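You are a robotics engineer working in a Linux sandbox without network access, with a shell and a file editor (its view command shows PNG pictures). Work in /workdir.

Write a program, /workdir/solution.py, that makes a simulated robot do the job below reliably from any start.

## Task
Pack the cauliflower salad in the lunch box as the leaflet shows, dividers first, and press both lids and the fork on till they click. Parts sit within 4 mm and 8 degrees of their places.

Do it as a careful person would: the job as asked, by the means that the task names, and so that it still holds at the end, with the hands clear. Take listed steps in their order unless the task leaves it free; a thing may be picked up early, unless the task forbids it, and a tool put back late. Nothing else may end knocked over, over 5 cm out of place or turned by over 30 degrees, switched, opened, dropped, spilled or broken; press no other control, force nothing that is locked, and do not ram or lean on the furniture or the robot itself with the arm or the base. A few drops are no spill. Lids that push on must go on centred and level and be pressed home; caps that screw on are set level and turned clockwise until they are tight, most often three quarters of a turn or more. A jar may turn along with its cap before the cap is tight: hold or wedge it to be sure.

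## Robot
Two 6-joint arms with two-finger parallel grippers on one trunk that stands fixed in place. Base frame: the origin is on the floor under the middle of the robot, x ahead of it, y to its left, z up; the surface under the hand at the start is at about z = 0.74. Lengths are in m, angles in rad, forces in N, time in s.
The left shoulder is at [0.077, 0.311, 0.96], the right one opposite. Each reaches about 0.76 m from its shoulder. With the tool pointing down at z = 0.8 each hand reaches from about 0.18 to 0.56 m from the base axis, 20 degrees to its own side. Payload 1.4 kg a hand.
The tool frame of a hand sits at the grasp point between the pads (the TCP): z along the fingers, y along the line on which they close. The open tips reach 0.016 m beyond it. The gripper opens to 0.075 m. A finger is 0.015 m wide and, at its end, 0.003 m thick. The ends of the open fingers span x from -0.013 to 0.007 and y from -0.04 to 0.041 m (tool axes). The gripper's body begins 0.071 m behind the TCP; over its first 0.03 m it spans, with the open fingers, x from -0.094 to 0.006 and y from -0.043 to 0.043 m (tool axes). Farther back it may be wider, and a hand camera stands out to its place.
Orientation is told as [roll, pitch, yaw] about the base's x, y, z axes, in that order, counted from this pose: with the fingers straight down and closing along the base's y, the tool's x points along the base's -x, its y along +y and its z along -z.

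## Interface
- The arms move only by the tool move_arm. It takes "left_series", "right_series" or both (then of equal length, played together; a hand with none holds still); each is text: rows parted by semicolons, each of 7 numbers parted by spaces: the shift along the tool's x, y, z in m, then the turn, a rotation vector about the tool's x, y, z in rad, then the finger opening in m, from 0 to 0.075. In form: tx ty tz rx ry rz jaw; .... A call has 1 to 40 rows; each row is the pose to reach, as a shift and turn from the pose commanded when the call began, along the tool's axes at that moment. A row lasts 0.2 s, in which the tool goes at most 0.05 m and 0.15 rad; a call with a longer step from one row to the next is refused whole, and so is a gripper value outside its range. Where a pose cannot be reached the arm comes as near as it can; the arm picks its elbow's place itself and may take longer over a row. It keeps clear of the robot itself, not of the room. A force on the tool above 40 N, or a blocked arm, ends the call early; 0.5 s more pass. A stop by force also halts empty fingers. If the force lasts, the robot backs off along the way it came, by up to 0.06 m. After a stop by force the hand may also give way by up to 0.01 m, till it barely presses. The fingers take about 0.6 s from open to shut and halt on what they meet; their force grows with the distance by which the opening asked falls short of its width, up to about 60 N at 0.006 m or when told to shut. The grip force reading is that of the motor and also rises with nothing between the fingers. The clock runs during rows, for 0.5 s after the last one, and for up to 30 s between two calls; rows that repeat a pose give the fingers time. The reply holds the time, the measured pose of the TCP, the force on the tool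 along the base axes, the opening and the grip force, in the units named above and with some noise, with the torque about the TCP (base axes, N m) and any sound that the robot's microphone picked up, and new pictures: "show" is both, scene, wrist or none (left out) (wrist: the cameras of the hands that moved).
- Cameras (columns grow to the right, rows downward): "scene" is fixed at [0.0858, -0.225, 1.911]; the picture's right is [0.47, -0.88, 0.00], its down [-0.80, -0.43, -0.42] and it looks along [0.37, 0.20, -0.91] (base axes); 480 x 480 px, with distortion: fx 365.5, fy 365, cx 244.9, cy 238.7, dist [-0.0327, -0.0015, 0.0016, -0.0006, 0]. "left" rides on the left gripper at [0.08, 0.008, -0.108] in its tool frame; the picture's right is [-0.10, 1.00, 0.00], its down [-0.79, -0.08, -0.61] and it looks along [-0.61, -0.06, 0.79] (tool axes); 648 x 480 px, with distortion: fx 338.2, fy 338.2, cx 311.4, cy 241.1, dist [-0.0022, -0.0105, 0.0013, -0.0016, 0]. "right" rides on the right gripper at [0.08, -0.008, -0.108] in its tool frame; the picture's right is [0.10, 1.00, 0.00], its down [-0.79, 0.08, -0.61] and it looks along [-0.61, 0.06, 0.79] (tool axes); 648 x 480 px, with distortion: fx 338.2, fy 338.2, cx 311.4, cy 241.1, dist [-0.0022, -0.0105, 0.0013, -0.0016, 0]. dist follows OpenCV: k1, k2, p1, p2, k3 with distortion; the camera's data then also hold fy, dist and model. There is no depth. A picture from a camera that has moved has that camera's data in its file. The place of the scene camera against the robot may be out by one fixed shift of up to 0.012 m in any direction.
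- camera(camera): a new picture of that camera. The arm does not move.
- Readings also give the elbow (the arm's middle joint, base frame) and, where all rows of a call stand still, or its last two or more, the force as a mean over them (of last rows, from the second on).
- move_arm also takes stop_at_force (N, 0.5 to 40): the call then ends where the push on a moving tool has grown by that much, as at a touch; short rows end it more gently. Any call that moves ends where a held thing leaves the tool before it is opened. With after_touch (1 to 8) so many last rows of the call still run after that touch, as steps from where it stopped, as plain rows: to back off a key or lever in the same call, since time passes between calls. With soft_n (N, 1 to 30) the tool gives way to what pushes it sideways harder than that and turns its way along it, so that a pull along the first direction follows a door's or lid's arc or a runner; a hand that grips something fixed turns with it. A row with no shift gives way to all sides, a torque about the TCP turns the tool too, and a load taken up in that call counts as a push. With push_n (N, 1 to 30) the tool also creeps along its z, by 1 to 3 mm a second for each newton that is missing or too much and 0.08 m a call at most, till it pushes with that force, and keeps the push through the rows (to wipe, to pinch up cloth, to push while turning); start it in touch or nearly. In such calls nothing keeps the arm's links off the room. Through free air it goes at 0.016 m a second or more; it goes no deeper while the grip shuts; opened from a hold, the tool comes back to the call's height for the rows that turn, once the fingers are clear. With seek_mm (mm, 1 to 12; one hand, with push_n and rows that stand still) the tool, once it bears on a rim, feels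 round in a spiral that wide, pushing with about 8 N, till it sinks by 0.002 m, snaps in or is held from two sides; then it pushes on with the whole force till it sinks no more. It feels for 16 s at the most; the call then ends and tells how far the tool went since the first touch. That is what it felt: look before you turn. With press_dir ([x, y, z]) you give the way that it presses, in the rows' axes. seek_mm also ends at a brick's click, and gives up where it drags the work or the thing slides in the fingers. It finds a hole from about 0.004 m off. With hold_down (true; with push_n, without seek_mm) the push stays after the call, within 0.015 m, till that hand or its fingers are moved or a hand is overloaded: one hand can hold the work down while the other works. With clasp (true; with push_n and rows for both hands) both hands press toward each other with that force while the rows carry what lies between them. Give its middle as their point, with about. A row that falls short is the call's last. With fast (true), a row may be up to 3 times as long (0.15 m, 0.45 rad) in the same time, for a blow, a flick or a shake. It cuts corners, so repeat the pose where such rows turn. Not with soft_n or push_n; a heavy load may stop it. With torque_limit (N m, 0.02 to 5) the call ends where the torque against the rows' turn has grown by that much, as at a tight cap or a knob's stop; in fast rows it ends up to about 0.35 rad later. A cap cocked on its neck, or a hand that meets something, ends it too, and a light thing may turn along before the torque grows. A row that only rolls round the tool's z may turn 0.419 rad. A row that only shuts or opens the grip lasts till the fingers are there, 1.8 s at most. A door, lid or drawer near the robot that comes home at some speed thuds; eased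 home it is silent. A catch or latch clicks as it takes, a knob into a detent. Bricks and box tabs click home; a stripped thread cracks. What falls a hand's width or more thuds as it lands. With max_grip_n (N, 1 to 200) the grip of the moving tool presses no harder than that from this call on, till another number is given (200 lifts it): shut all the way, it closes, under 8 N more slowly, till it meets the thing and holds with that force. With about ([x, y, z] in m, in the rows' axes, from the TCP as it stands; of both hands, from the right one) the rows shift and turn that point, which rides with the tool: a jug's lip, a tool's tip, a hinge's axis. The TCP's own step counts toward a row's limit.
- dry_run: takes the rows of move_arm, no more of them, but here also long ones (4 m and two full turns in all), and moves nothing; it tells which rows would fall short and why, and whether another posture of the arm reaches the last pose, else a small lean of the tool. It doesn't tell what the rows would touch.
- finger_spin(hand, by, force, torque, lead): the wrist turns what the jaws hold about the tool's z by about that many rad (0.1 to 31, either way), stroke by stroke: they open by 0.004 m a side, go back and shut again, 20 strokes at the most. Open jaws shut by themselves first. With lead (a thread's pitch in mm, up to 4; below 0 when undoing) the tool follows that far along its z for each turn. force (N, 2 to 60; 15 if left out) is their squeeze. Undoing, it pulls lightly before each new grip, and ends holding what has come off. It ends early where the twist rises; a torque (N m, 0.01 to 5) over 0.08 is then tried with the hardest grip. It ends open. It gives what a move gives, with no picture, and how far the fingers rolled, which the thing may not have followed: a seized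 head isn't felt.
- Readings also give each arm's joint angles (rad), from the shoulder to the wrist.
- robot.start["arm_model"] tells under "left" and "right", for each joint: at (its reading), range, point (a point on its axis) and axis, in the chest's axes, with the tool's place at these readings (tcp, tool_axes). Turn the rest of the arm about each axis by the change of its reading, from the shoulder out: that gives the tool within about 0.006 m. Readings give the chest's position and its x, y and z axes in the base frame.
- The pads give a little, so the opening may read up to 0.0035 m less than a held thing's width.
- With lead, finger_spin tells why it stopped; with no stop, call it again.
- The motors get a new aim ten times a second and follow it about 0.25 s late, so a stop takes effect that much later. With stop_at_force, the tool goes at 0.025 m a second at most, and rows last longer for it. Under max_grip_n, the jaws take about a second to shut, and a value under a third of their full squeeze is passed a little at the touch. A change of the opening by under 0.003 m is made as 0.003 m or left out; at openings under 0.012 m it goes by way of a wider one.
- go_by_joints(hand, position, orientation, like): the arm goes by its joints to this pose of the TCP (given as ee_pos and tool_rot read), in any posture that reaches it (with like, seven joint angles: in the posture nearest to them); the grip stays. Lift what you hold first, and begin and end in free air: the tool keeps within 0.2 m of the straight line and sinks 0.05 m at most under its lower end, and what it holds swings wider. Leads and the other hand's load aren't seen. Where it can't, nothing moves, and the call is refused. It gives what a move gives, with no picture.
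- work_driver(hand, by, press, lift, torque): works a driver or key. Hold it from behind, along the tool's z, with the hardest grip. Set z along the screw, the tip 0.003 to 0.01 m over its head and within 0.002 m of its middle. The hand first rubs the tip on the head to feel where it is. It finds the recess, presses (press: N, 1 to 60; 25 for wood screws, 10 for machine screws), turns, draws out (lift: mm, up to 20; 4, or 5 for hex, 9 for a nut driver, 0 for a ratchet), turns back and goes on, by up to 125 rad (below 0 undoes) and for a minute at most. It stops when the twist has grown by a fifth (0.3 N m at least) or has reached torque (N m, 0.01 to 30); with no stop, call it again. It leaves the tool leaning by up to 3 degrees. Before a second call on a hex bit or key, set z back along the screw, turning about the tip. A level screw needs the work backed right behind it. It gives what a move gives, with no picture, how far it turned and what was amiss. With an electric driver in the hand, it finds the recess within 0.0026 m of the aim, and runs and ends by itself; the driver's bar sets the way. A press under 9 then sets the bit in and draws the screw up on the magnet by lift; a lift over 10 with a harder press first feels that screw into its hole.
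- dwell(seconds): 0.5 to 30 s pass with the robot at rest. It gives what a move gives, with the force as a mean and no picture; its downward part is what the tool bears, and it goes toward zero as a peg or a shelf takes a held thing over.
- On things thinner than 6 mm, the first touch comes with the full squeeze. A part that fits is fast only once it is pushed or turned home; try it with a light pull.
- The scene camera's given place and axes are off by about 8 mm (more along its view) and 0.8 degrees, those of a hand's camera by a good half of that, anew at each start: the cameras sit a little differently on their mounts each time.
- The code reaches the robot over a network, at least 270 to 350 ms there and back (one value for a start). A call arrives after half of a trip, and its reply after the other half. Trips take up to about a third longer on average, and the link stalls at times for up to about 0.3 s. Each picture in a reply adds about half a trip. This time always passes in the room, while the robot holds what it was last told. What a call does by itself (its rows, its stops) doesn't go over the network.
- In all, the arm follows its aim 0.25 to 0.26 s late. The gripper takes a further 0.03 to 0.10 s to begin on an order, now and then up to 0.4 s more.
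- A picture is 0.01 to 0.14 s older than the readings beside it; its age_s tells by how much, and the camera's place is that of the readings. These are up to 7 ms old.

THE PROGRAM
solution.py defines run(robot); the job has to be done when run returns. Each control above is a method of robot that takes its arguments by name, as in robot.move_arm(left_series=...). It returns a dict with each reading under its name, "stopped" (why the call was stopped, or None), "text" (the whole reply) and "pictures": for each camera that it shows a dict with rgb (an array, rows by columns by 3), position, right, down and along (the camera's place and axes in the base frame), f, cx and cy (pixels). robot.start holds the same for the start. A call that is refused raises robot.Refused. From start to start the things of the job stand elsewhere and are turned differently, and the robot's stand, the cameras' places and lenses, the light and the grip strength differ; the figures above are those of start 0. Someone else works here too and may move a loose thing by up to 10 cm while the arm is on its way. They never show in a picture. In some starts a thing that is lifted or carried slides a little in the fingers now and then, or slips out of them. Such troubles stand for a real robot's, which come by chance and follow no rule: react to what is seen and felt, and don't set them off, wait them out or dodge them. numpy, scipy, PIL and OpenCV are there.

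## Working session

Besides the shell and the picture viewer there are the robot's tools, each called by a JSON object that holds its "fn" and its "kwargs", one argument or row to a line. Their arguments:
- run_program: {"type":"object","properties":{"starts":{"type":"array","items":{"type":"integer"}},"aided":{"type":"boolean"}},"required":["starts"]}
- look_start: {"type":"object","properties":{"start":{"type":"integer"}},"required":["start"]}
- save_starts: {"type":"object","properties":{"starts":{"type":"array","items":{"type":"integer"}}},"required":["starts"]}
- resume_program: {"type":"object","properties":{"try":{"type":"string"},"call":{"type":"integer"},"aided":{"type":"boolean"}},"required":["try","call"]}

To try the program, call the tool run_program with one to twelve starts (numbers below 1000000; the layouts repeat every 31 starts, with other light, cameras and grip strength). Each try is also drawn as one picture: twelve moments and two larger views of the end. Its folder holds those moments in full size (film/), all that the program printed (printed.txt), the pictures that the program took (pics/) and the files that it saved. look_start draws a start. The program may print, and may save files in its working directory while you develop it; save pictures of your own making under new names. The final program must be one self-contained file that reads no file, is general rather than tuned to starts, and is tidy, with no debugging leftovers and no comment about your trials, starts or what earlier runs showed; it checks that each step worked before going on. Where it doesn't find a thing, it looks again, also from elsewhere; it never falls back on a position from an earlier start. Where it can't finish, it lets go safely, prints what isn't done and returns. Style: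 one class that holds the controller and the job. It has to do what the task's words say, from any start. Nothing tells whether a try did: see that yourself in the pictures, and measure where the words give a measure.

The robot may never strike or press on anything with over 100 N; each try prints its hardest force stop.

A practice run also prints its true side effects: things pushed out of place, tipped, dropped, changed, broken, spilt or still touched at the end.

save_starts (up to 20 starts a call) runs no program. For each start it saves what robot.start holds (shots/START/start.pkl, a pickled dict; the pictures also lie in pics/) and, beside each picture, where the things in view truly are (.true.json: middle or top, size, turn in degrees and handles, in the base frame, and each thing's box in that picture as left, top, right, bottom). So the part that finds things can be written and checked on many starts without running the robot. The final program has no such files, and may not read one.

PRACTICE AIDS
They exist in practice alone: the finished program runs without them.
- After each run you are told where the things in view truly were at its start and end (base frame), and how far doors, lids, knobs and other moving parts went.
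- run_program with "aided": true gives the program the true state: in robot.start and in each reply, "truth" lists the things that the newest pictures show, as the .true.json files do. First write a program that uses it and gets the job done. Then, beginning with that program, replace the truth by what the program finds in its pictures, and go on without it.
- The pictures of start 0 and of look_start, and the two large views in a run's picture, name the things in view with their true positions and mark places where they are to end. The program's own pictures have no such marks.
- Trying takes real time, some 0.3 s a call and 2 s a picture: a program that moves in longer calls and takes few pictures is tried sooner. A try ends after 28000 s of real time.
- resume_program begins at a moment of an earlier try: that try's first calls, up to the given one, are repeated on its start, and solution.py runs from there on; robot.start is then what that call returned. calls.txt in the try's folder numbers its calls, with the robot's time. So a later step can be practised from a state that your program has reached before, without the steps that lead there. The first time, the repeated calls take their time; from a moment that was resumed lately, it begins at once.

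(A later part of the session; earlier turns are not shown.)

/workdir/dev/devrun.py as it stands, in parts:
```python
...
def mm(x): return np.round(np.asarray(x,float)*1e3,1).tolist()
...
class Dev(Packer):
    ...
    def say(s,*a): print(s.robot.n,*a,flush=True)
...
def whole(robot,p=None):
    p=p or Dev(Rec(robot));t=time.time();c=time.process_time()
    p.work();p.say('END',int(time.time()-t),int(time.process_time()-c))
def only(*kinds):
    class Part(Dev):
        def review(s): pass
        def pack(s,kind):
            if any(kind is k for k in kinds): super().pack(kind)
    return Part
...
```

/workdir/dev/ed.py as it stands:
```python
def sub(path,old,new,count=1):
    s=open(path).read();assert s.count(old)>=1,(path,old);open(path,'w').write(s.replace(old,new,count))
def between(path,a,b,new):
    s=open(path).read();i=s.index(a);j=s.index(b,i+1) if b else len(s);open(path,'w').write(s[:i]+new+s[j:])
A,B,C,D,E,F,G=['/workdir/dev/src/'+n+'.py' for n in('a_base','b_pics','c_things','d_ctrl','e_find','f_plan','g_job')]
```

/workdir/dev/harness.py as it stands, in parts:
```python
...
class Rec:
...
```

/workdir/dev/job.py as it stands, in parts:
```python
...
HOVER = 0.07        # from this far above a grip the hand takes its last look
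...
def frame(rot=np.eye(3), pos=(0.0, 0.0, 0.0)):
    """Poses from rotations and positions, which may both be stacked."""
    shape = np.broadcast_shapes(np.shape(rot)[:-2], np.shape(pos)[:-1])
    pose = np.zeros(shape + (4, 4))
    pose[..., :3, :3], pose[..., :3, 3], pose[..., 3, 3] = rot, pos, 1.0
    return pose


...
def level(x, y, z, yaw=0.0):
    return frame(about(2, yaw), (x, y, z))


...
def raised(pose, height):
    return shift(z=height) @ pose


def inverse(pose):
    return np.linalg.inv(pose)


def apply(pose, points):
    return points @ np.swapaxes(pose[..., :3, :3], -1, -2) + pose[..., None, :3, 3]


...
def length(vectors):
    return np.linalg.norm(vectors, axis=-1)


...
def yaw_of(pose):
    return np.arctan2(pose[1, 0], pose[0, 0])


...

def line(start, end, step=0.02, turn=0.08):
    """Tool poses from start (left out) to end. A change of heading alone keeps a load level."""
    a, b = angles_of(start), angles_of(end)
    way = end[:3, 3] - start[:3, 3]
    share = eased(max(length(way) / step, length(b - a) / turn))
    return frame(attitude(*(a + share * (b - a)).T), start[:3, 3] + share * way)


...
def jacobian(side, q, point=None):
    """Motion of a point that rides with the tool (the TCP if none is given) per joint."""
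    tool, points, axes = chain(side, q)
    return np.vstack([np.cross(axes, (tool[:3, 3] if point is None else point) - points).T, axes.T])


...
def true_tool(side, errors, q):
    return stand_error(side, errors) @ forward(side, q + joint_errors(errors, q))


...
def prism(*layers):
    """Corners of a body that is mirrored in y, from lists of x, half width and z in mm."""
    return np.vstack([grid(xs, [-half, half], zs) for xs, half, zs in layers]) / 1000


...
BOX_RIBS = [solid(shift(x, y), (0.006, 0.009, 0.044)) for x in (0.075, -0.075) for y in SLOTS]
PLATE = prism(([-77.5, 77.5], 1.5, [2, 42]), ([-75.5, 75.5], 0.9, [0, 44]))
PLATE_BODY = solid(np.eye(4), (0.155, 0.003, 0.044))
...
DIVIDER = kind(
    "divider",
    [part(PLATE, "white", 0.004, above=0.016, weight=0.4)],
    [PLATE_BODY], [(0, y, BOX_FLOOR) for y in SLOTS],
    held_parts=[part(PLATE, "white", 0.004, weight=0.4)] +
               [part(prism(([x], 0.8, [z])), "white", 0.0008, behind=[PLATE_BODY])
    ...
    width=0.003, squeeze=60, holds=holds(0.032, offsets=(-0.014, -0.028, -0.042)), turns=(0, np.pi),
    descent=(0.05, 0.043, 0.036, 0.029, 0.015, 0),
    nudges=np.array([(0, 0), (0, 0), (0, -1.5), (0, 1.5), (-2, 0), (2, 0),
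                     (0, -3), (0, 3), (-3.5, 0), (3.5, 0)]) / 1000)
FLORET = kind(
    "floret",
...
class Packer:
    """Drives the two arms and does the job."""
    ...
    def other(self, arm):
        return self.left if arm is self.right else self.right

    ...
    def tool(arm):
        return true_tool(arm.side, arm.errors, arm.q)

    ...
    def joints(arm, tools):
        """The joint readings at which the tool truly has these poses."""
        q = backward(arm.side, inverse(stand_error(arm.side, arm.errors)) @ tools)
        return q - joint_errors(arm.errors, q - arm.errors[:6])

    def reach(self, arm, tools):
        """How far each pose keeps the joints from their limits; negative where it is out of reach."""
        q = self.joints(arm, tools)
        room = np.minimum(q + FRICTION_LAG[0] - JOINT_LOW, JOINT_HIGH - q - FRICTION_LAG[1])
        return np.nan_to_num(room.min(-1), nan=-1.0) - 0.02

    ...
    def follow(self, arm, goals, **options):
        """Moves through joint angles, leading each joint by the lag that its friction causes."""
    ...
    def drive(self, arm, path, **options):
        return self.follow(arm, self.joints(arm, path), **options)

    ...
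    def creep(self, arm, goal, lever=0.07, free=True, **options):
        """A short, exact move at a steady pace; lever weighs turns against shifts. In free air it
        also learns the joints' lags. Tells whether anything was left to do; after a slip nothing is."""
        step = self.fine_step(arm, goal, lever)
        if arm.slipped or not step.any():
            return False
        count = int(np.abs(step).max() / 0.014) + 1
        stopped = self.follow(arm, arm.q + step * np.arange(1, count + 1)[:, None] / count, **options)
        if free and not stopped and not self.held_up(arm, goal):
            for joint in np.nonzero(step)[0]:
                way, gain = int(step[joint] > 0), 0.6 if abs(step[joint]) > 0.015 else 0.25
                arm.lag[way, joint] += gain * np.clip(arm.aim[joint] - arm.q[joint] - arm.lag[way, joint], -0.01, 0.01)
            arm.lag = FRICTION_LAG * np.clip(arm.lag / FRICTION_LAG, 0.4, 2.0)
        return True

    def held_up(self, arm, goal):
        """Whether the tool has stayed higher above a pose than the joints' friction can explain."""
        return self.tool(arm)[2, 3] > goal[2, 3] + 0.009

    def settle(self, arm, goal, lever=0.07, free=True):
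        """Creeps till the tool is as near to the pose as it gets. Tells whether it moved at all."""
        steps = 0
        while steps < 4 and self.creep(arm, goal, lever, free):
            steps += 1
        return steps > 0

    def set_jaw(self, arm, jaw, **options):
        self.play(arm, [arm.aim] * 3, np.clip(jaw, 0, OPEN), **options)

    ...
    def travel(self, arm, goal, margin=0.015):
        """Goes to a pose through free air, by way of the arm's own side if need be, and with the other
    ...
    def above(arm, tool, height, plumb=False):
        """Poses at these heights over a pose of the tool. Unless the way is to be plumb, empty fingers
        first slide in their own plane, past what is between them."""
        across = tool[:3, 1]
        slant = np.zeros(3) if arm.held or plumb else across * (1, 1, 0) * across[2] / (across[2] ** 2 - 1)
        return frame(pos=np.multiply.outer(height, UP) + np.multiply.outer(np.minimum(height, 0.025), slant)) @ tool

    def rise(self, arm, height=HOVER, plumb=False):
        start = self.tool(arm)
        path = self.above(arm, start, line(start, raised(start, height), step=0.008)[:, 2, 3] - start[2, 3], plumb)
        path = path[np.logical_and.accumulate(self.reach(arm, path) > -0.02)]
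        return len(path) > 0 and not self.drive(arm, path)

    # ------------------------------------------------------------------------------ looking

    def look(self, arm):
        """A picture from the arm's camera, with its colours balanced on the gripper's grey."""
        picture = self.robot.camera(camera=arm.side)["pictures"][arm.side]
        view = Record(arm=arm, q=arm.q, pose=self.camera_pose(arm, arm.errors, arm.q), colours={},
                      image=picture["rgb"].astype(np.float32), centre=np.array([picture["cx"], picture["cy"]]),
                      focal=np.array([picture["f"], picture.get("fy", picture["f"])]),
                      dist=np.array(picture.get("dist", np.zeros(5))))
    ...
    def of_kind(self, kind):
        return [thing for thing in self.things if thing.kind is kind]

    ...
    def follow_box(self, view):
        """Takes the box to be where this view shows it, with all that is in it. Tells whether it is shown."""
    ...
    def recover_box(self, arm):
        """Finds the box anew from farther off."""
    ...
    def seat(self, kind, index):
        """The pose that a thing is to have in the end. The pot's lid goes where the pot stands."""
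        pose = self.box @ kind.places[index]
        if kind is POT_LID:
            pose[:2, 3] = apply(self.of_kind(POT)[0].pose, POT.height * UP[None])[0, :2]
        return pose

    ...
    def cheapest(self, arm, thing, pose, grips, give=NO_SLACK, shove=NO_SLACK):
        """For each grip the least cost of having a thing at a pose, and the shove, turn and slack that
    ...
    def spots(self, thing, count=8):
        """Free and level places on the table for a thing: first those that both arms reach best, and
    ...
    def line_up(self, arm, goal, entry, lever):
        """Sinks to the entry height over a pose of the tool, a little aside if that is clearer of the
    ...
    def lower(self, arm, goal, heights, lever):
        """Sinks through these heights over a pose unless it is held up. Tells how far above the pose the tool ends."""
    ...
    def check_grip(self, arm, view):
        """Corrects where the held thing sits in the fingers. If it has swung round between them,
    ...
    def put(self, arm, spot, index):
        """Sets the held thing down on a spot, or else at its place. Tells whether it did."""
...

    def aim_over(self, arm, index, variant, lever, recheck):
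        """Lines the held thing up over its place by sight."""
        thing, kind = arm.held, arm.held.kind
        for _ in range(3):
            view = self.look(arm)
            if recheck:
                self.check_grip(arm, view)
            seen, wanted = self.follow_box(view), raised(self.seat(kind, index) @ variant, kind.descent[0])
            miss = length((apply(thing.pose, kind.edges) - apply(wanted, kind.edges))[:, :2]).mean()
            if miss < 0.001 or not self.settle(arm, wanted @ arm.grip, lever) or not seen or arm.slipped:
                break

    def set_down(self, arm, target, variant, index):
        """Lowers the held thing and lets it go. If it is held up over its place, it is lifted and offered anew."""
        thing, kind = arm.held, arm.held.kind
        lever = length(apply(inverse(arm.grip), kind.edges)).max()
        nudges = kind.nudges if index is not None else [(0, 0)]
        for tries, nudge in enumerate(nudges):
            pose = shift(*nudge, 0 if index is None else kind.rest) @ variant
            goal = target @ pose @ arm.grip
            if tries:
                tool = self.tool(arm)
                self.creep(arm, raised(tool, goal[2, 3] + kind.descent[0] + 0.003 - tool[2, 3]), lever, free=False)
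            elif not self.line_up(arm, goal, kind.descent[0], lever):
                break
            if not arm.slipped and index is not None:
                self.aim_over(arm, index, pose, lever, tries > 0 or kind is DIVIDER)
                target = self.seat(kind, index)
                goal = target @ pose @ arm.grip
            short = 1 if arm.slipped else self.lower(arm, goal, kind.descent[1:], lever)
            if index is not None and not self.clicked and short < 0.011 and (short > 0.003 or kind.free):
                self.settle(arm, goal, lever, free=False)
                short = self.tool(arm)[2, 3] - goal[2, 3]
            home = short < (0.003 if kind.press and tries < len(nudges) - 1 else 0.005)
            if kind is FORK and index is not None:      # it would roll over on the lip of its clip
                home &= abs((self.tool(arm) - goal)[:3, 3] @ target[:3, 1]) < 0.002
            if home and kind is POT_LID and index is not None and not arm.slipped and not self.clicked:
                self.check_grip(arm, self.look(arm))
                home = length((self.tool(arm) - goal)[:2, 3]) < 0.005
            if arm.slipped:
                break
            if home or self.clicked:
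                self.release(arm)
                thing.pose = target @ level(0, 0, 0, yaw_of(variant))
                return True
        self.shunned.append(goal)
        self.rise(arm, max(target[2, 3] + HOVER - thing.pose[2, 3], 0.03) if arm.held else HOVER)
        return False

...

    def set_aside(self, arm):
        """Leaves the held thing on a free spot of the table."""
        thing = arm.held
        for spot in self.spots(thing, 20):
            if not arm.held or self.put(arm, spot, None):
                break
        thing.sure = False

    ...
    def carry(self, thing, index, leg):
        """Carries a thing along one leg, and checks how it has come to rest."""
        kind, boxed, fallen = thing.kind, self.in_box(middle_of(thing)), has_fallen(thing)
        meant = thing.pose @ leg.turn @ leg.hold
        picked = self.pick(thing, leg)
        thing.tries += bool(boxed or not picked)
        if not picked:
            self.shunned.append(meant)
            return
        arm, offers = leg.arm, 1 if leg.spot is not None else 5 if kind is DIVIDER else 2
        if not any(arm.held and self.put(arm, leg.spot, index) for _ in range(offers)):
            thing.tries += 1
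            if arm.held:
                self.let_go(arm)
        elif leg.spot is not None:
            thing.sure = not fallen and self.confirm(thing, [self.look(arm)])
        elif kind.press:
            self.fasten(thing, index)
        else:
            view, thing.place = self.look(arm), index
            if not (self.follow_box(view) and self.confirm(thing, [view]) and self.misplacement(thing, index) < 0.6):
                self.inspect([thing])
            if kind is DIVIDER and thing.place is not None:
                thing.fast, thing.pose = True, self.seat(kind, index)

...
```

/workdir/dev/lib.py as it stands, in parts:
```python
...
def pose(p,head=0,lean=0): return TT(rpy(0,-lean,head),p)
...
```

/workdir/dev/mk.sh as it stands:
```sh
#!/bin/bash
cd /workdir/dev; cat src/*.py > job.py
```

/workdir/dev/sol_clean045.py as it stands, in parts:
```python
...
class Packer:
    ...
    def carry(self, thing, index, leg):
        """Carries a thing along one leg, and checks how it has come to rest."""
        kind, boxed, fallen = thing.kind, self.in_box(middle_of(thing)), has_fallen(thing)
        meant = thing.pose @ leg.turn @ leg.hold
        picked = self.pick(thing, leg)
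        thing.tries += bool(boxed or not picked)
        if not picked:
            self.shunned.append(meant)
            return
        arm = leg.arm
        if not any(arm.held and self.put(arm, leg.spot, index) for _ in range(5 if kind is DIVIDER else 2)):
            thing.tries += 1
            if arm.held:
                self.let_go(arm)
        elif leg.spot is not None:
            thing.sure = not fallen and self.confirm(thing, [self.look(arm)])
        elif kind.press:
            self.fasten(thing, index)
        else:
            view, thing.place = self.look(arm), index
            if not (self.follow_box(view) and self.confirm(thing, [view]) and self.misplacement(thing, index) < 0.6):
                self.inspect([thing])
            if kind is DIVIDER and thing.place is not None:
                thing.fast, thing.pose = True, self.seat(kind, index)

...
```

```bash
cd /workdir/dev && grep -n -i "PICK divider\|PUT FAILED\|down \[\|STUDY\|NO PLAN\|Stopped" ../runs/049_start171/printed.txt | cut -c1-150 | head -70; cat build.py
```

```text
3:75 PICK divider [ 0.523 -0.299] right cost0.9 direct
5:84   down [-0.4, -0.6, 2.3] [-0.6, -0.4, 0.0] att [-77.0, 30.0, -0.0] F [-1.0, 0.0, 2.0]
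10:111   down [0.8, 0.7, 42.1] [0.4, -0.3, 0.3] att [4.0, 32.0, -0.0] F [1.0, 1.0, 6.0]
14:126   down [2.8, 2.5, 45.7] [0.4, -1.3, 0.1] att [4.0, 33.0, -0.0] F [-4.0, -2.0, 6.0]
17:138   down [5.1, 3.3, 35.2] [0.7, -1.7, -0.2] att [4.0, 34.0, -1.0] F [-0.0, 1.0, 5.0]
20:145   down [-3.4, -3.8, 53.9] [0.2, 1.3, -0.3] att [5.0, 34.0, -0.0] F [3.0, 2.0, -2.0]
24:167   down [2.3, 1.6, 33.2] [0.9, -0.4, 0.2] att [5.0, 35.0, -0.0] F [-8.0, -4.0, 6.0]
26:174   down [2.9, 1.4, 32.7] [1.0, -1.1, -0.2] att [6.0, 34.0, -0.0] F [-7.0, -4.0, 5.0]
28:176   down [-0.4, 0.6, 35.2] [0.8, -0.4, -0.2] att [6.0, 35.0, -0.0] F [-4.0, -3.0, -2.0]
30:177   down [0.1, -5.5, 35.3] [0.8, -0.3, -0.1] att [6.0, 35.0, -0.0] F [-4.0, -3.0, -2.0]
32:182   down [1.2, -0.1, 31.9] [0.3, -0.6, -0.1] att [6.0, 35.0, -0.0] F [-10.0, -6.0, 6.0]
34:183   down [-5.2, -2.2, 35.2] [0.3, 0.1, 0.2] att [6.0, 35.0, -0.0] F [-10.0, -6.0, 6.0]
35:183   PUT FAILED
36:183   PUT FAILED
37:183   PUT FAILED
38:183   PUT FAILED
39:183   PUT FAILED
41:193   down [2.7, 1.9, 54.7] [0.9, -0.4, 0.3] att [91.0, 35.0, -0.0] F [-4.0, -2.0, 7.0]
42:194   PUT FAILED
44:204   down [4.7, 2.9, 52.9] [0.2, -1.6, -0.0] att [91.0, 35.0, -0.0] F [-0.0, -1.0, 6.0]
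45:205   PUT FAILED
47:215   down [3.1, 2.7, 54.2] [0.6, -0.8, 0.2] att [91.0, 35.0, -0.0] F [-3.0, -2.0, 9.0]
48:216   PUT FAILED
50:226   down [0.8, 5.6, 51.5] [2.0, -0.6, 0.5] att [91.0, 35.0, -0.0] F [-8.0, -3.0, 7.0]
51:227   PUT FAILED
53:237   down [2.4, 4.1, 58.0] [2.0, -0.5, 0.3] att [90.0, 35.0, -0.0] F [-5.0, -5.0, 10.0]
54:238   PUT FAILED
56:248   down [5.6, 6.5, 57.1] [2.6, -0.9, 0.6] att [90.0, 35.0, -0.0] F [-3.0, -3.0, 8.0]
57:249   PUT FAILED
59:267   down [-2.6, -0.1, 8.9] [0.6, 0.8, -0.3] att [90.0, 36.0, -0.0] F [-4.0, -1.0, 11.0]
60:268   PUT FAILED
62:285   down [-0.7, 1.0, 7.5] [0.9, 0.8, -0.3] att [90.0, 35.0, -0.0] F [3.0, 0.0, 11.0]
63:286   PUT FAILED
65:304   down [6.2, 1.8, 7.6] [0.7, -1.0, -0.0] att [0.0, 35.0, -0.0] F [-2.0, 0.0, 10.0]
66:305   PUT FAILED
68:321   down [4.5, 2.0, 7.6] [-0.3, -0.8, -0.2] att [0.0, 35.0, -0.0] F [-3.0, -2.0, 9.0]
69:322   PUT FAILED
71:335   down [6.5, 1.3, 5.6] [0.4, -1.4, 0.1] att [0.0, 34.0, -0.0] F [2.0, 1.0, 7.0]
72:336   PUT FAILED
74:347   down [6.2, 2.5, 6.1] [0.0, -1.8, -0.1] att [0.0, 34.0, -0.0] F [3.0, 0.0, 6.0]
75:348   PUT FAILED
77:360   down [3.4, 3.9, 6.5] [1.8, -0.9, -0.0] att [90.0, 33.0, -0.0] F [-4.0, 1.0, 7.0]
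78:361   PUT FAILED
80:373   down [1.2, -3.2, 7.1] [-1.8, -0.4, 0.5] att [-90.0, 33.0, -0.0] F [-2.0, -1.0, 6.0]
81:374   PUT FAILED
83:385   down [3.6, 3.0, 56.2] [0.7, -1.4, 0.0] att [90.0, 32.0, -0.0] F [-1.0, -1.0, 9.0]
84:386   PUT FAILED
86:396   down [2.8, 3.7, 54.8] [2.0, -0.8, -0.0] att [90.0, 32.0, -0.0] F [-1.0, -1.0, 9.0]
87:397   PUT FAILED
89:416   down [-2.3, -1.6, 4.9] [-0.3, 0.7, 0.1] att [-90.0, 32.0, -0.0] F [-3.0, 0.0, 10.0]
91:418 STUDY divider [ 0.427 -0.32 ]
98:464 STUDY divider [ 0.676 -0.175]
102:470 NO PLAN divider [ 0.678 -0.18   0.755] 16.2
103:470 STUDY divider [ 0.678 -0.18 ]
107:476 NO PLAN divider [ 0.679 -0.184  0.754] 18.5
108:476 STUDY divider [ 0.679 -0.184]
112:482 PICK divider [ 0.478 -0.309] right cost2.4 direct
114:496   down [0.0, -0.3, 0.6] [-0.3, -0.1, 0.3] att [-78.0, 37.0, -0.0] F [-1.0, -1.0, 2.0]
124:524   down [1.9, -0.0, 0.5] [0.2, -0.0, -0.1] att [11.0, 37.0, -0.0] F [6.0, 5.0, -2.0]
128:529 NO PLAN divider [ 0.681 -0.186  0.752] 20.4
129:529 STUDY divider [ 0.681 -0.186]
133:535 STUDY divider [ 0.58  -0.073]
136:541 NO PLAN divider [ 0.488 -0.037  0.745] 0.0
137:541 STUDY divider [ 0.488 -0.037]
144:567 STUDY divider [ 0.546 -0.003]
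146:573 NO PLAN divider [0.549 0.003 0.744] 0.0
147:573 STUDY divider [0.549 0.003]
149:580 NO PLAN divider [0.556 0.004 0.746] 0.0
150:580 STUDY divider [0.556 0.004]
152:586 NO PLAN divider [0.563 0.005 0.745] 0.0
"""Writes the final program: job.py without the development hooks."""
import re,sys
s=open('/workdir/dev/job.py').read()
s=re.sub(r'^ *(self\.(last_\w+|all_finds)|found\.fills) = .*\n','',s,flags=re.M)
s=re.sub(r'\n+class Packer','\n\n\nclass Packer',s)
s=s.rstrip('\n')+'\n\n\ndef run(robot):\n    Packer(robot).work()\n'
open(sys.argv[1] if len(sys.argv)>1 else '/workdir/dev/final.py','w').write(s)
```

```bash
cd /workdir/dev && cp -r src src_bak19 && grep -n "self.rise(" src/*.py | grep -v "^\S* *self.rise" ; cat > e_.py <<'EOF'
from ed import *
between(C,"    descent=(0.05, 0.043","FLORET = kind(","""    descent=(0.057, 0.015, 0), nudges=np.array([(0, 0), (0, 0), (0, -1.5), (0, 1.5), (-2, 0), (2, 0)]) / 1000)
""")
sub(C,"PLATE = prism(","GATE = 0.043        # a divider this far above its place is between the box's rim and the tops of the ribs\nPLATE = prism(")
sub(D,'''    def held_up(self, arm, goal):''','''    def swing(self, arm, rise):
        """Lifts or lowers the tool by the shoulder alone."""
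        step = np.eye(6)[1] * rise / jacobian(arm.side, arm.q)[2, 1]
        self.follow(arm, arm.q + paced(step))

    def held_up(self, arm, goal):''')
sub(D,'''        count = int(np.abs(step).max() / 0.014) + 1
        stopped = self.follow(arm, arm.q + step * np.arange(1, count + 1)[:, None] / count, **options)
''','''        stopped = self.follow(arm, arm.q + paced(step), **options)
''')
sub(A,'''def line(start, end''','''def paced(step):
    """The stages of a change of the joints at a slow and even pace."""
    count = int(np.abs(step).max() / 0.014) + 1
    return step * np.arange(1, count + 1)[:, None] / count


def line(start, end''')
between(D,"    def rise(self","    # ------------------------------------------------------------------------------ looking",'''    def rise(self, arm, height=HOVER, plumb=False):
        """Lifts the tool: by the shoulder alone where the straight way is out of reach."""
        start = self.tool(arm)
        path = self.above(arm, start, line(start, raised(start, height), step=0.008)[:, 2, 3] - start[2, 3], plumb)
        path = path[np.logical_and.accumulate(self.reach(arm, path) > -0.02)]
        if len(path):
            self.drive(arm, path)
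        if self.tool(arm)[2, 3] < start[2, 3] + height / 2 and len(path) * 0.008 < height / 2:
            self.swing(arm, start[2, 3] + height - self.tool(arm)[2, 3])

''')
between(F,"    def aim_over(","    def set_down(",'''    def waiting_pose(self, arm, goal):
        """Where the tool waits over a goal: for a divider, on the shoulder's arc through the gate."""
        if arm.held.kind is not DIVIDER:
            return raised(goal, arm.held.kind.descent[0])
        q = self.joints(arm, raised(goal, GATE))
        if np.isfinite(q).all():
            q[1] += np.clip(self.tool(arm)[2, 3] - goal[2, 3] - GATE, 0.01, 0.022) / jacobian(arm.side, q)[2, 1]
        return true_tool(arm.side, arm.errors, q if np.isfinite(q).all() else arm.q)

    def aim_over(self, arm, index, variant, lever, recheck):
        """Lines the held thing up over its place by sight."""
        thing, kind = arm.held, arm.held.kind
        for _ in range(3):
            view = self.look(arm)
            if recheck:
                self.check_grip(arm, view)
            seen, wanted = self.follow_box(view), self.waiting_pose(arm, self.seat(kind, index) @ variant @ arm.grip)
            miss = length((apply(thing.pose, kind.edges) - apply(wanted @ inverse(arm.grip), kind.edges))[:, :2]).mean()
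            if miss < 0.001 or not self.settle(arm, wanted, lever) or not seen or arm.slipped:
                break

    def slot_in(self, arm, goal, heights, lever):
        """Like lower, for a divider. Joints that start off together stick and slip unevenly, so the
        shoulder alone takes it through the gate."""
        self.swing(arm, goal[2, 3] + GATE - 0.013 - self.tool(arm)[2, 3])
        short = self.tool(arm)[2, 3] - goal[2, 3]
        return short if short > GATE - 0.004 else self.lower(arm, goal, heights, lever)

''')
sub(F,'''        nudges = kind.nudges if index is not None else [(0, 0)]
''','''        nudges, slotted = kind.nudges if index is not None else [(0, 0)], kind is DIVIDER and index is not None
''')
sub(F,"tries > 0 or kind is DIVIDER)","tries > 0 or slotted)")
sub(F,"short = 1 if arm.slipped else self.lower(arm, goal, kind.descent[1:], lever)","short = 1 if arm.slipped else (self.slot_in if slotted else self.lower)(arm, goal, kind.descent[1:], lever)")
sub(F,'''                thing.pose = target @ level(0, 0, 0, yaw_of(variant))
                return True
''','''                thing.pose = target @ level(0, 0, 0, yaw_of(variant))
                return True
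            if slotted and tries and short < GATE - 0.012:      # it is askew in the fingers, and jams
                break
''')
sub(F,'''    def set_aside(self, arm):''','''    def straighten(self, arm):
        """Sets the held divider square in the fingers, by standing it on the table while they are loose."""
        thing, lever = arm.held, 0.1
        for spot in self.spots(thing):
            cost, (variant,) = self.cheapest(arm, thing, spot, arm.grip[None])
            goal = spot @ variant @ arm.grip
            if np.isfinite(cost[0]) and self.travel(arm, raised(goal, HOVER)) and self.line_up(arm, goal, 0.025, lever):
                if self.lower(arm, goal, (0.012, 0), lever) < 0.015 and arm.held:
                    self.set_jaw(arm, 0.007)
                    self.settle(arm, goal, lever)
                    self.set_jaw(arm, 0)
                    arm.grip = inverse(level(*thing.pose[:2, 3], spot[2, 3], yaw_of(thing.pose))) @ self.tool(arm)
                    self.rise(arm)
                    return
                self.rise(arm)
            if not arm.held:
                return

    def set_aside(self, arm):''')
between(G,"        arm, offers = leg.arm","            thing.tries += 1\n            if arm.held:",'''        arm, laid = leg.arm, False
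        for offer in range(1 if leg.spot is not None else 4 if kind is DIVIDER else 2):
            if offer and arm.held and kind is DIVIDER:
                self.recover_box(self.other(arm))
                self.straighten(arm)
            laid = laid or arm.held and self.put(arm, leg.spot, index)
        if not laid:
''')
EOF
python e_.py && ./mk.sh && sed -n '/def carry/,/def fasten/p' job.py
```

```text
    def carry(self, thing, index, leg):
        """Carries a thing along one leg, and checks how it has come to rest."""
        kind, boxed, fallen = thing.kind, self.in_box(middle_of(thing)), has_fallen(thing)
        meant = thing.pose @ leg.turn @ leg.hold
        picked = self.pick(thing, leg)
        thing.tries += bool(boxed or not picked)
        if not picked:
            self.shunned.append(meant)
            return
        arm, laid = leg.arm, False
        for offer in range(1 if leg.spot is not None else 4 if kind is DIVIDER else 2):
            if offer and arm.held and kind is DIVIDER:
                self.recover_box(self.other(arm))
                self.straighten(arm)
            laid = laid or arm.held and self.put(arm, leg.spot, index)
        if not laid:
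            thing.tries += 1
            if arm.held:
                self.let_go(arm)
        elif leg.spot is not None:
            thing.sure = not fallen and self.confirm(thing, [self.look(arm)])
        elif kind.press:
            self.fasten(thing, index)
        else:
            view, thing.place = self.look(arm), index
            if not (self.follow_box(view) and self.confirm(thing, [view]) and self.misplacement(thing, index) < 0.6):
                self.inspect([thing])
            if kind is DIVIDER and thing.place is not None:
                thing.fast, thing.pose = True, self.seat(kind, index)

    def fasten(self, thing, index):
```

```bash
cd /workdir/dev && cat > e_.py <<'EOF'
from ed import *
between(G,"        arm, laid = leg.arm, False","            thing.tries += 1\n            if arm.held:",'''        arm = leg.arm
        if not self.deliver(arm, leg.spot, index):
''')
sub(G,'''    def carry(self, thing, index, leg):''','''    def deliver(self, arm, spot, index):
        """Tries more than one way of setting the held thing down. Tells whether one worked."""
        kind = arm.held.kind
        for tries in range(1 if spot is not None else 4 if kind is DIVIDER else 2):
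            if tries and kind is DIVIDER:
                self.follow_box(self.look(arm))
                self.straighten(arm)
            if arm.held and self.put(arm, spot, index):
                return True
            if not arm.held:
                break
        return False

    def carry(self, thing, index, leg):''')
EOF
python e_.py && ./mk.sh && cat >> devrun.py <<'EOF'
def _straighten(s,arm):
    s.say('STRAIGHTEN');Packer.straighten(s,arm);s.say('  straightened',bool(arm.held))
def _slot_in(s,arm,goal,heights,lever):
    z0=s.tool(arm)[2,3]-goal[2,3];r=Packer.slot_in(s,arm,goal,heights,lever)
    s.say('  SLOT from',mm(z0),'to',mm(r),'el%.2f'%arm.q[2],'F',arm.force.round(0).tolist());return r
Dev.straighten=_straighten;Dev.slot_in=_slot_in
EOF
cat > sol_div.py <<'EOF'
import sys; sys.path.insert(0,'/workdir/dev')
from devrun import *
class Div(only(DIVIDER)):
    spoil=False
    def pick(s,thing,leg):
        r=super().pick(thing,leg);s.spoil=r and any(t.place is not None for t in s.of_kind(DIVIDER)) and not getattr(s,'done',0);return r
    def slot_in(s,arm,goal,heights,lever):
        if s.spoil:
            s.spoil=False;s.done=1;side=np.sign(np.sin(1e4*goal[0,3]));way=s.box[:3,0]*side*.009
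            s.creep(arm,frame(pos=way)@raised(goal,.055),lever)
            s.creep(arm,frame(pos=way)@raised(goal,.012),lever,free=False)
            s.say('*** SPOIL',side,mm(s.tool(arm)[2,3]-goal[2,3]),arm.force.round(0));return .05
        return super().slot_in(arm,goal,heights,lever)
def run(robot): whole(robot,Div(Rec(robot)))
EOF
cp sol_div.py ../solution.py
```

```text
(no output)
```

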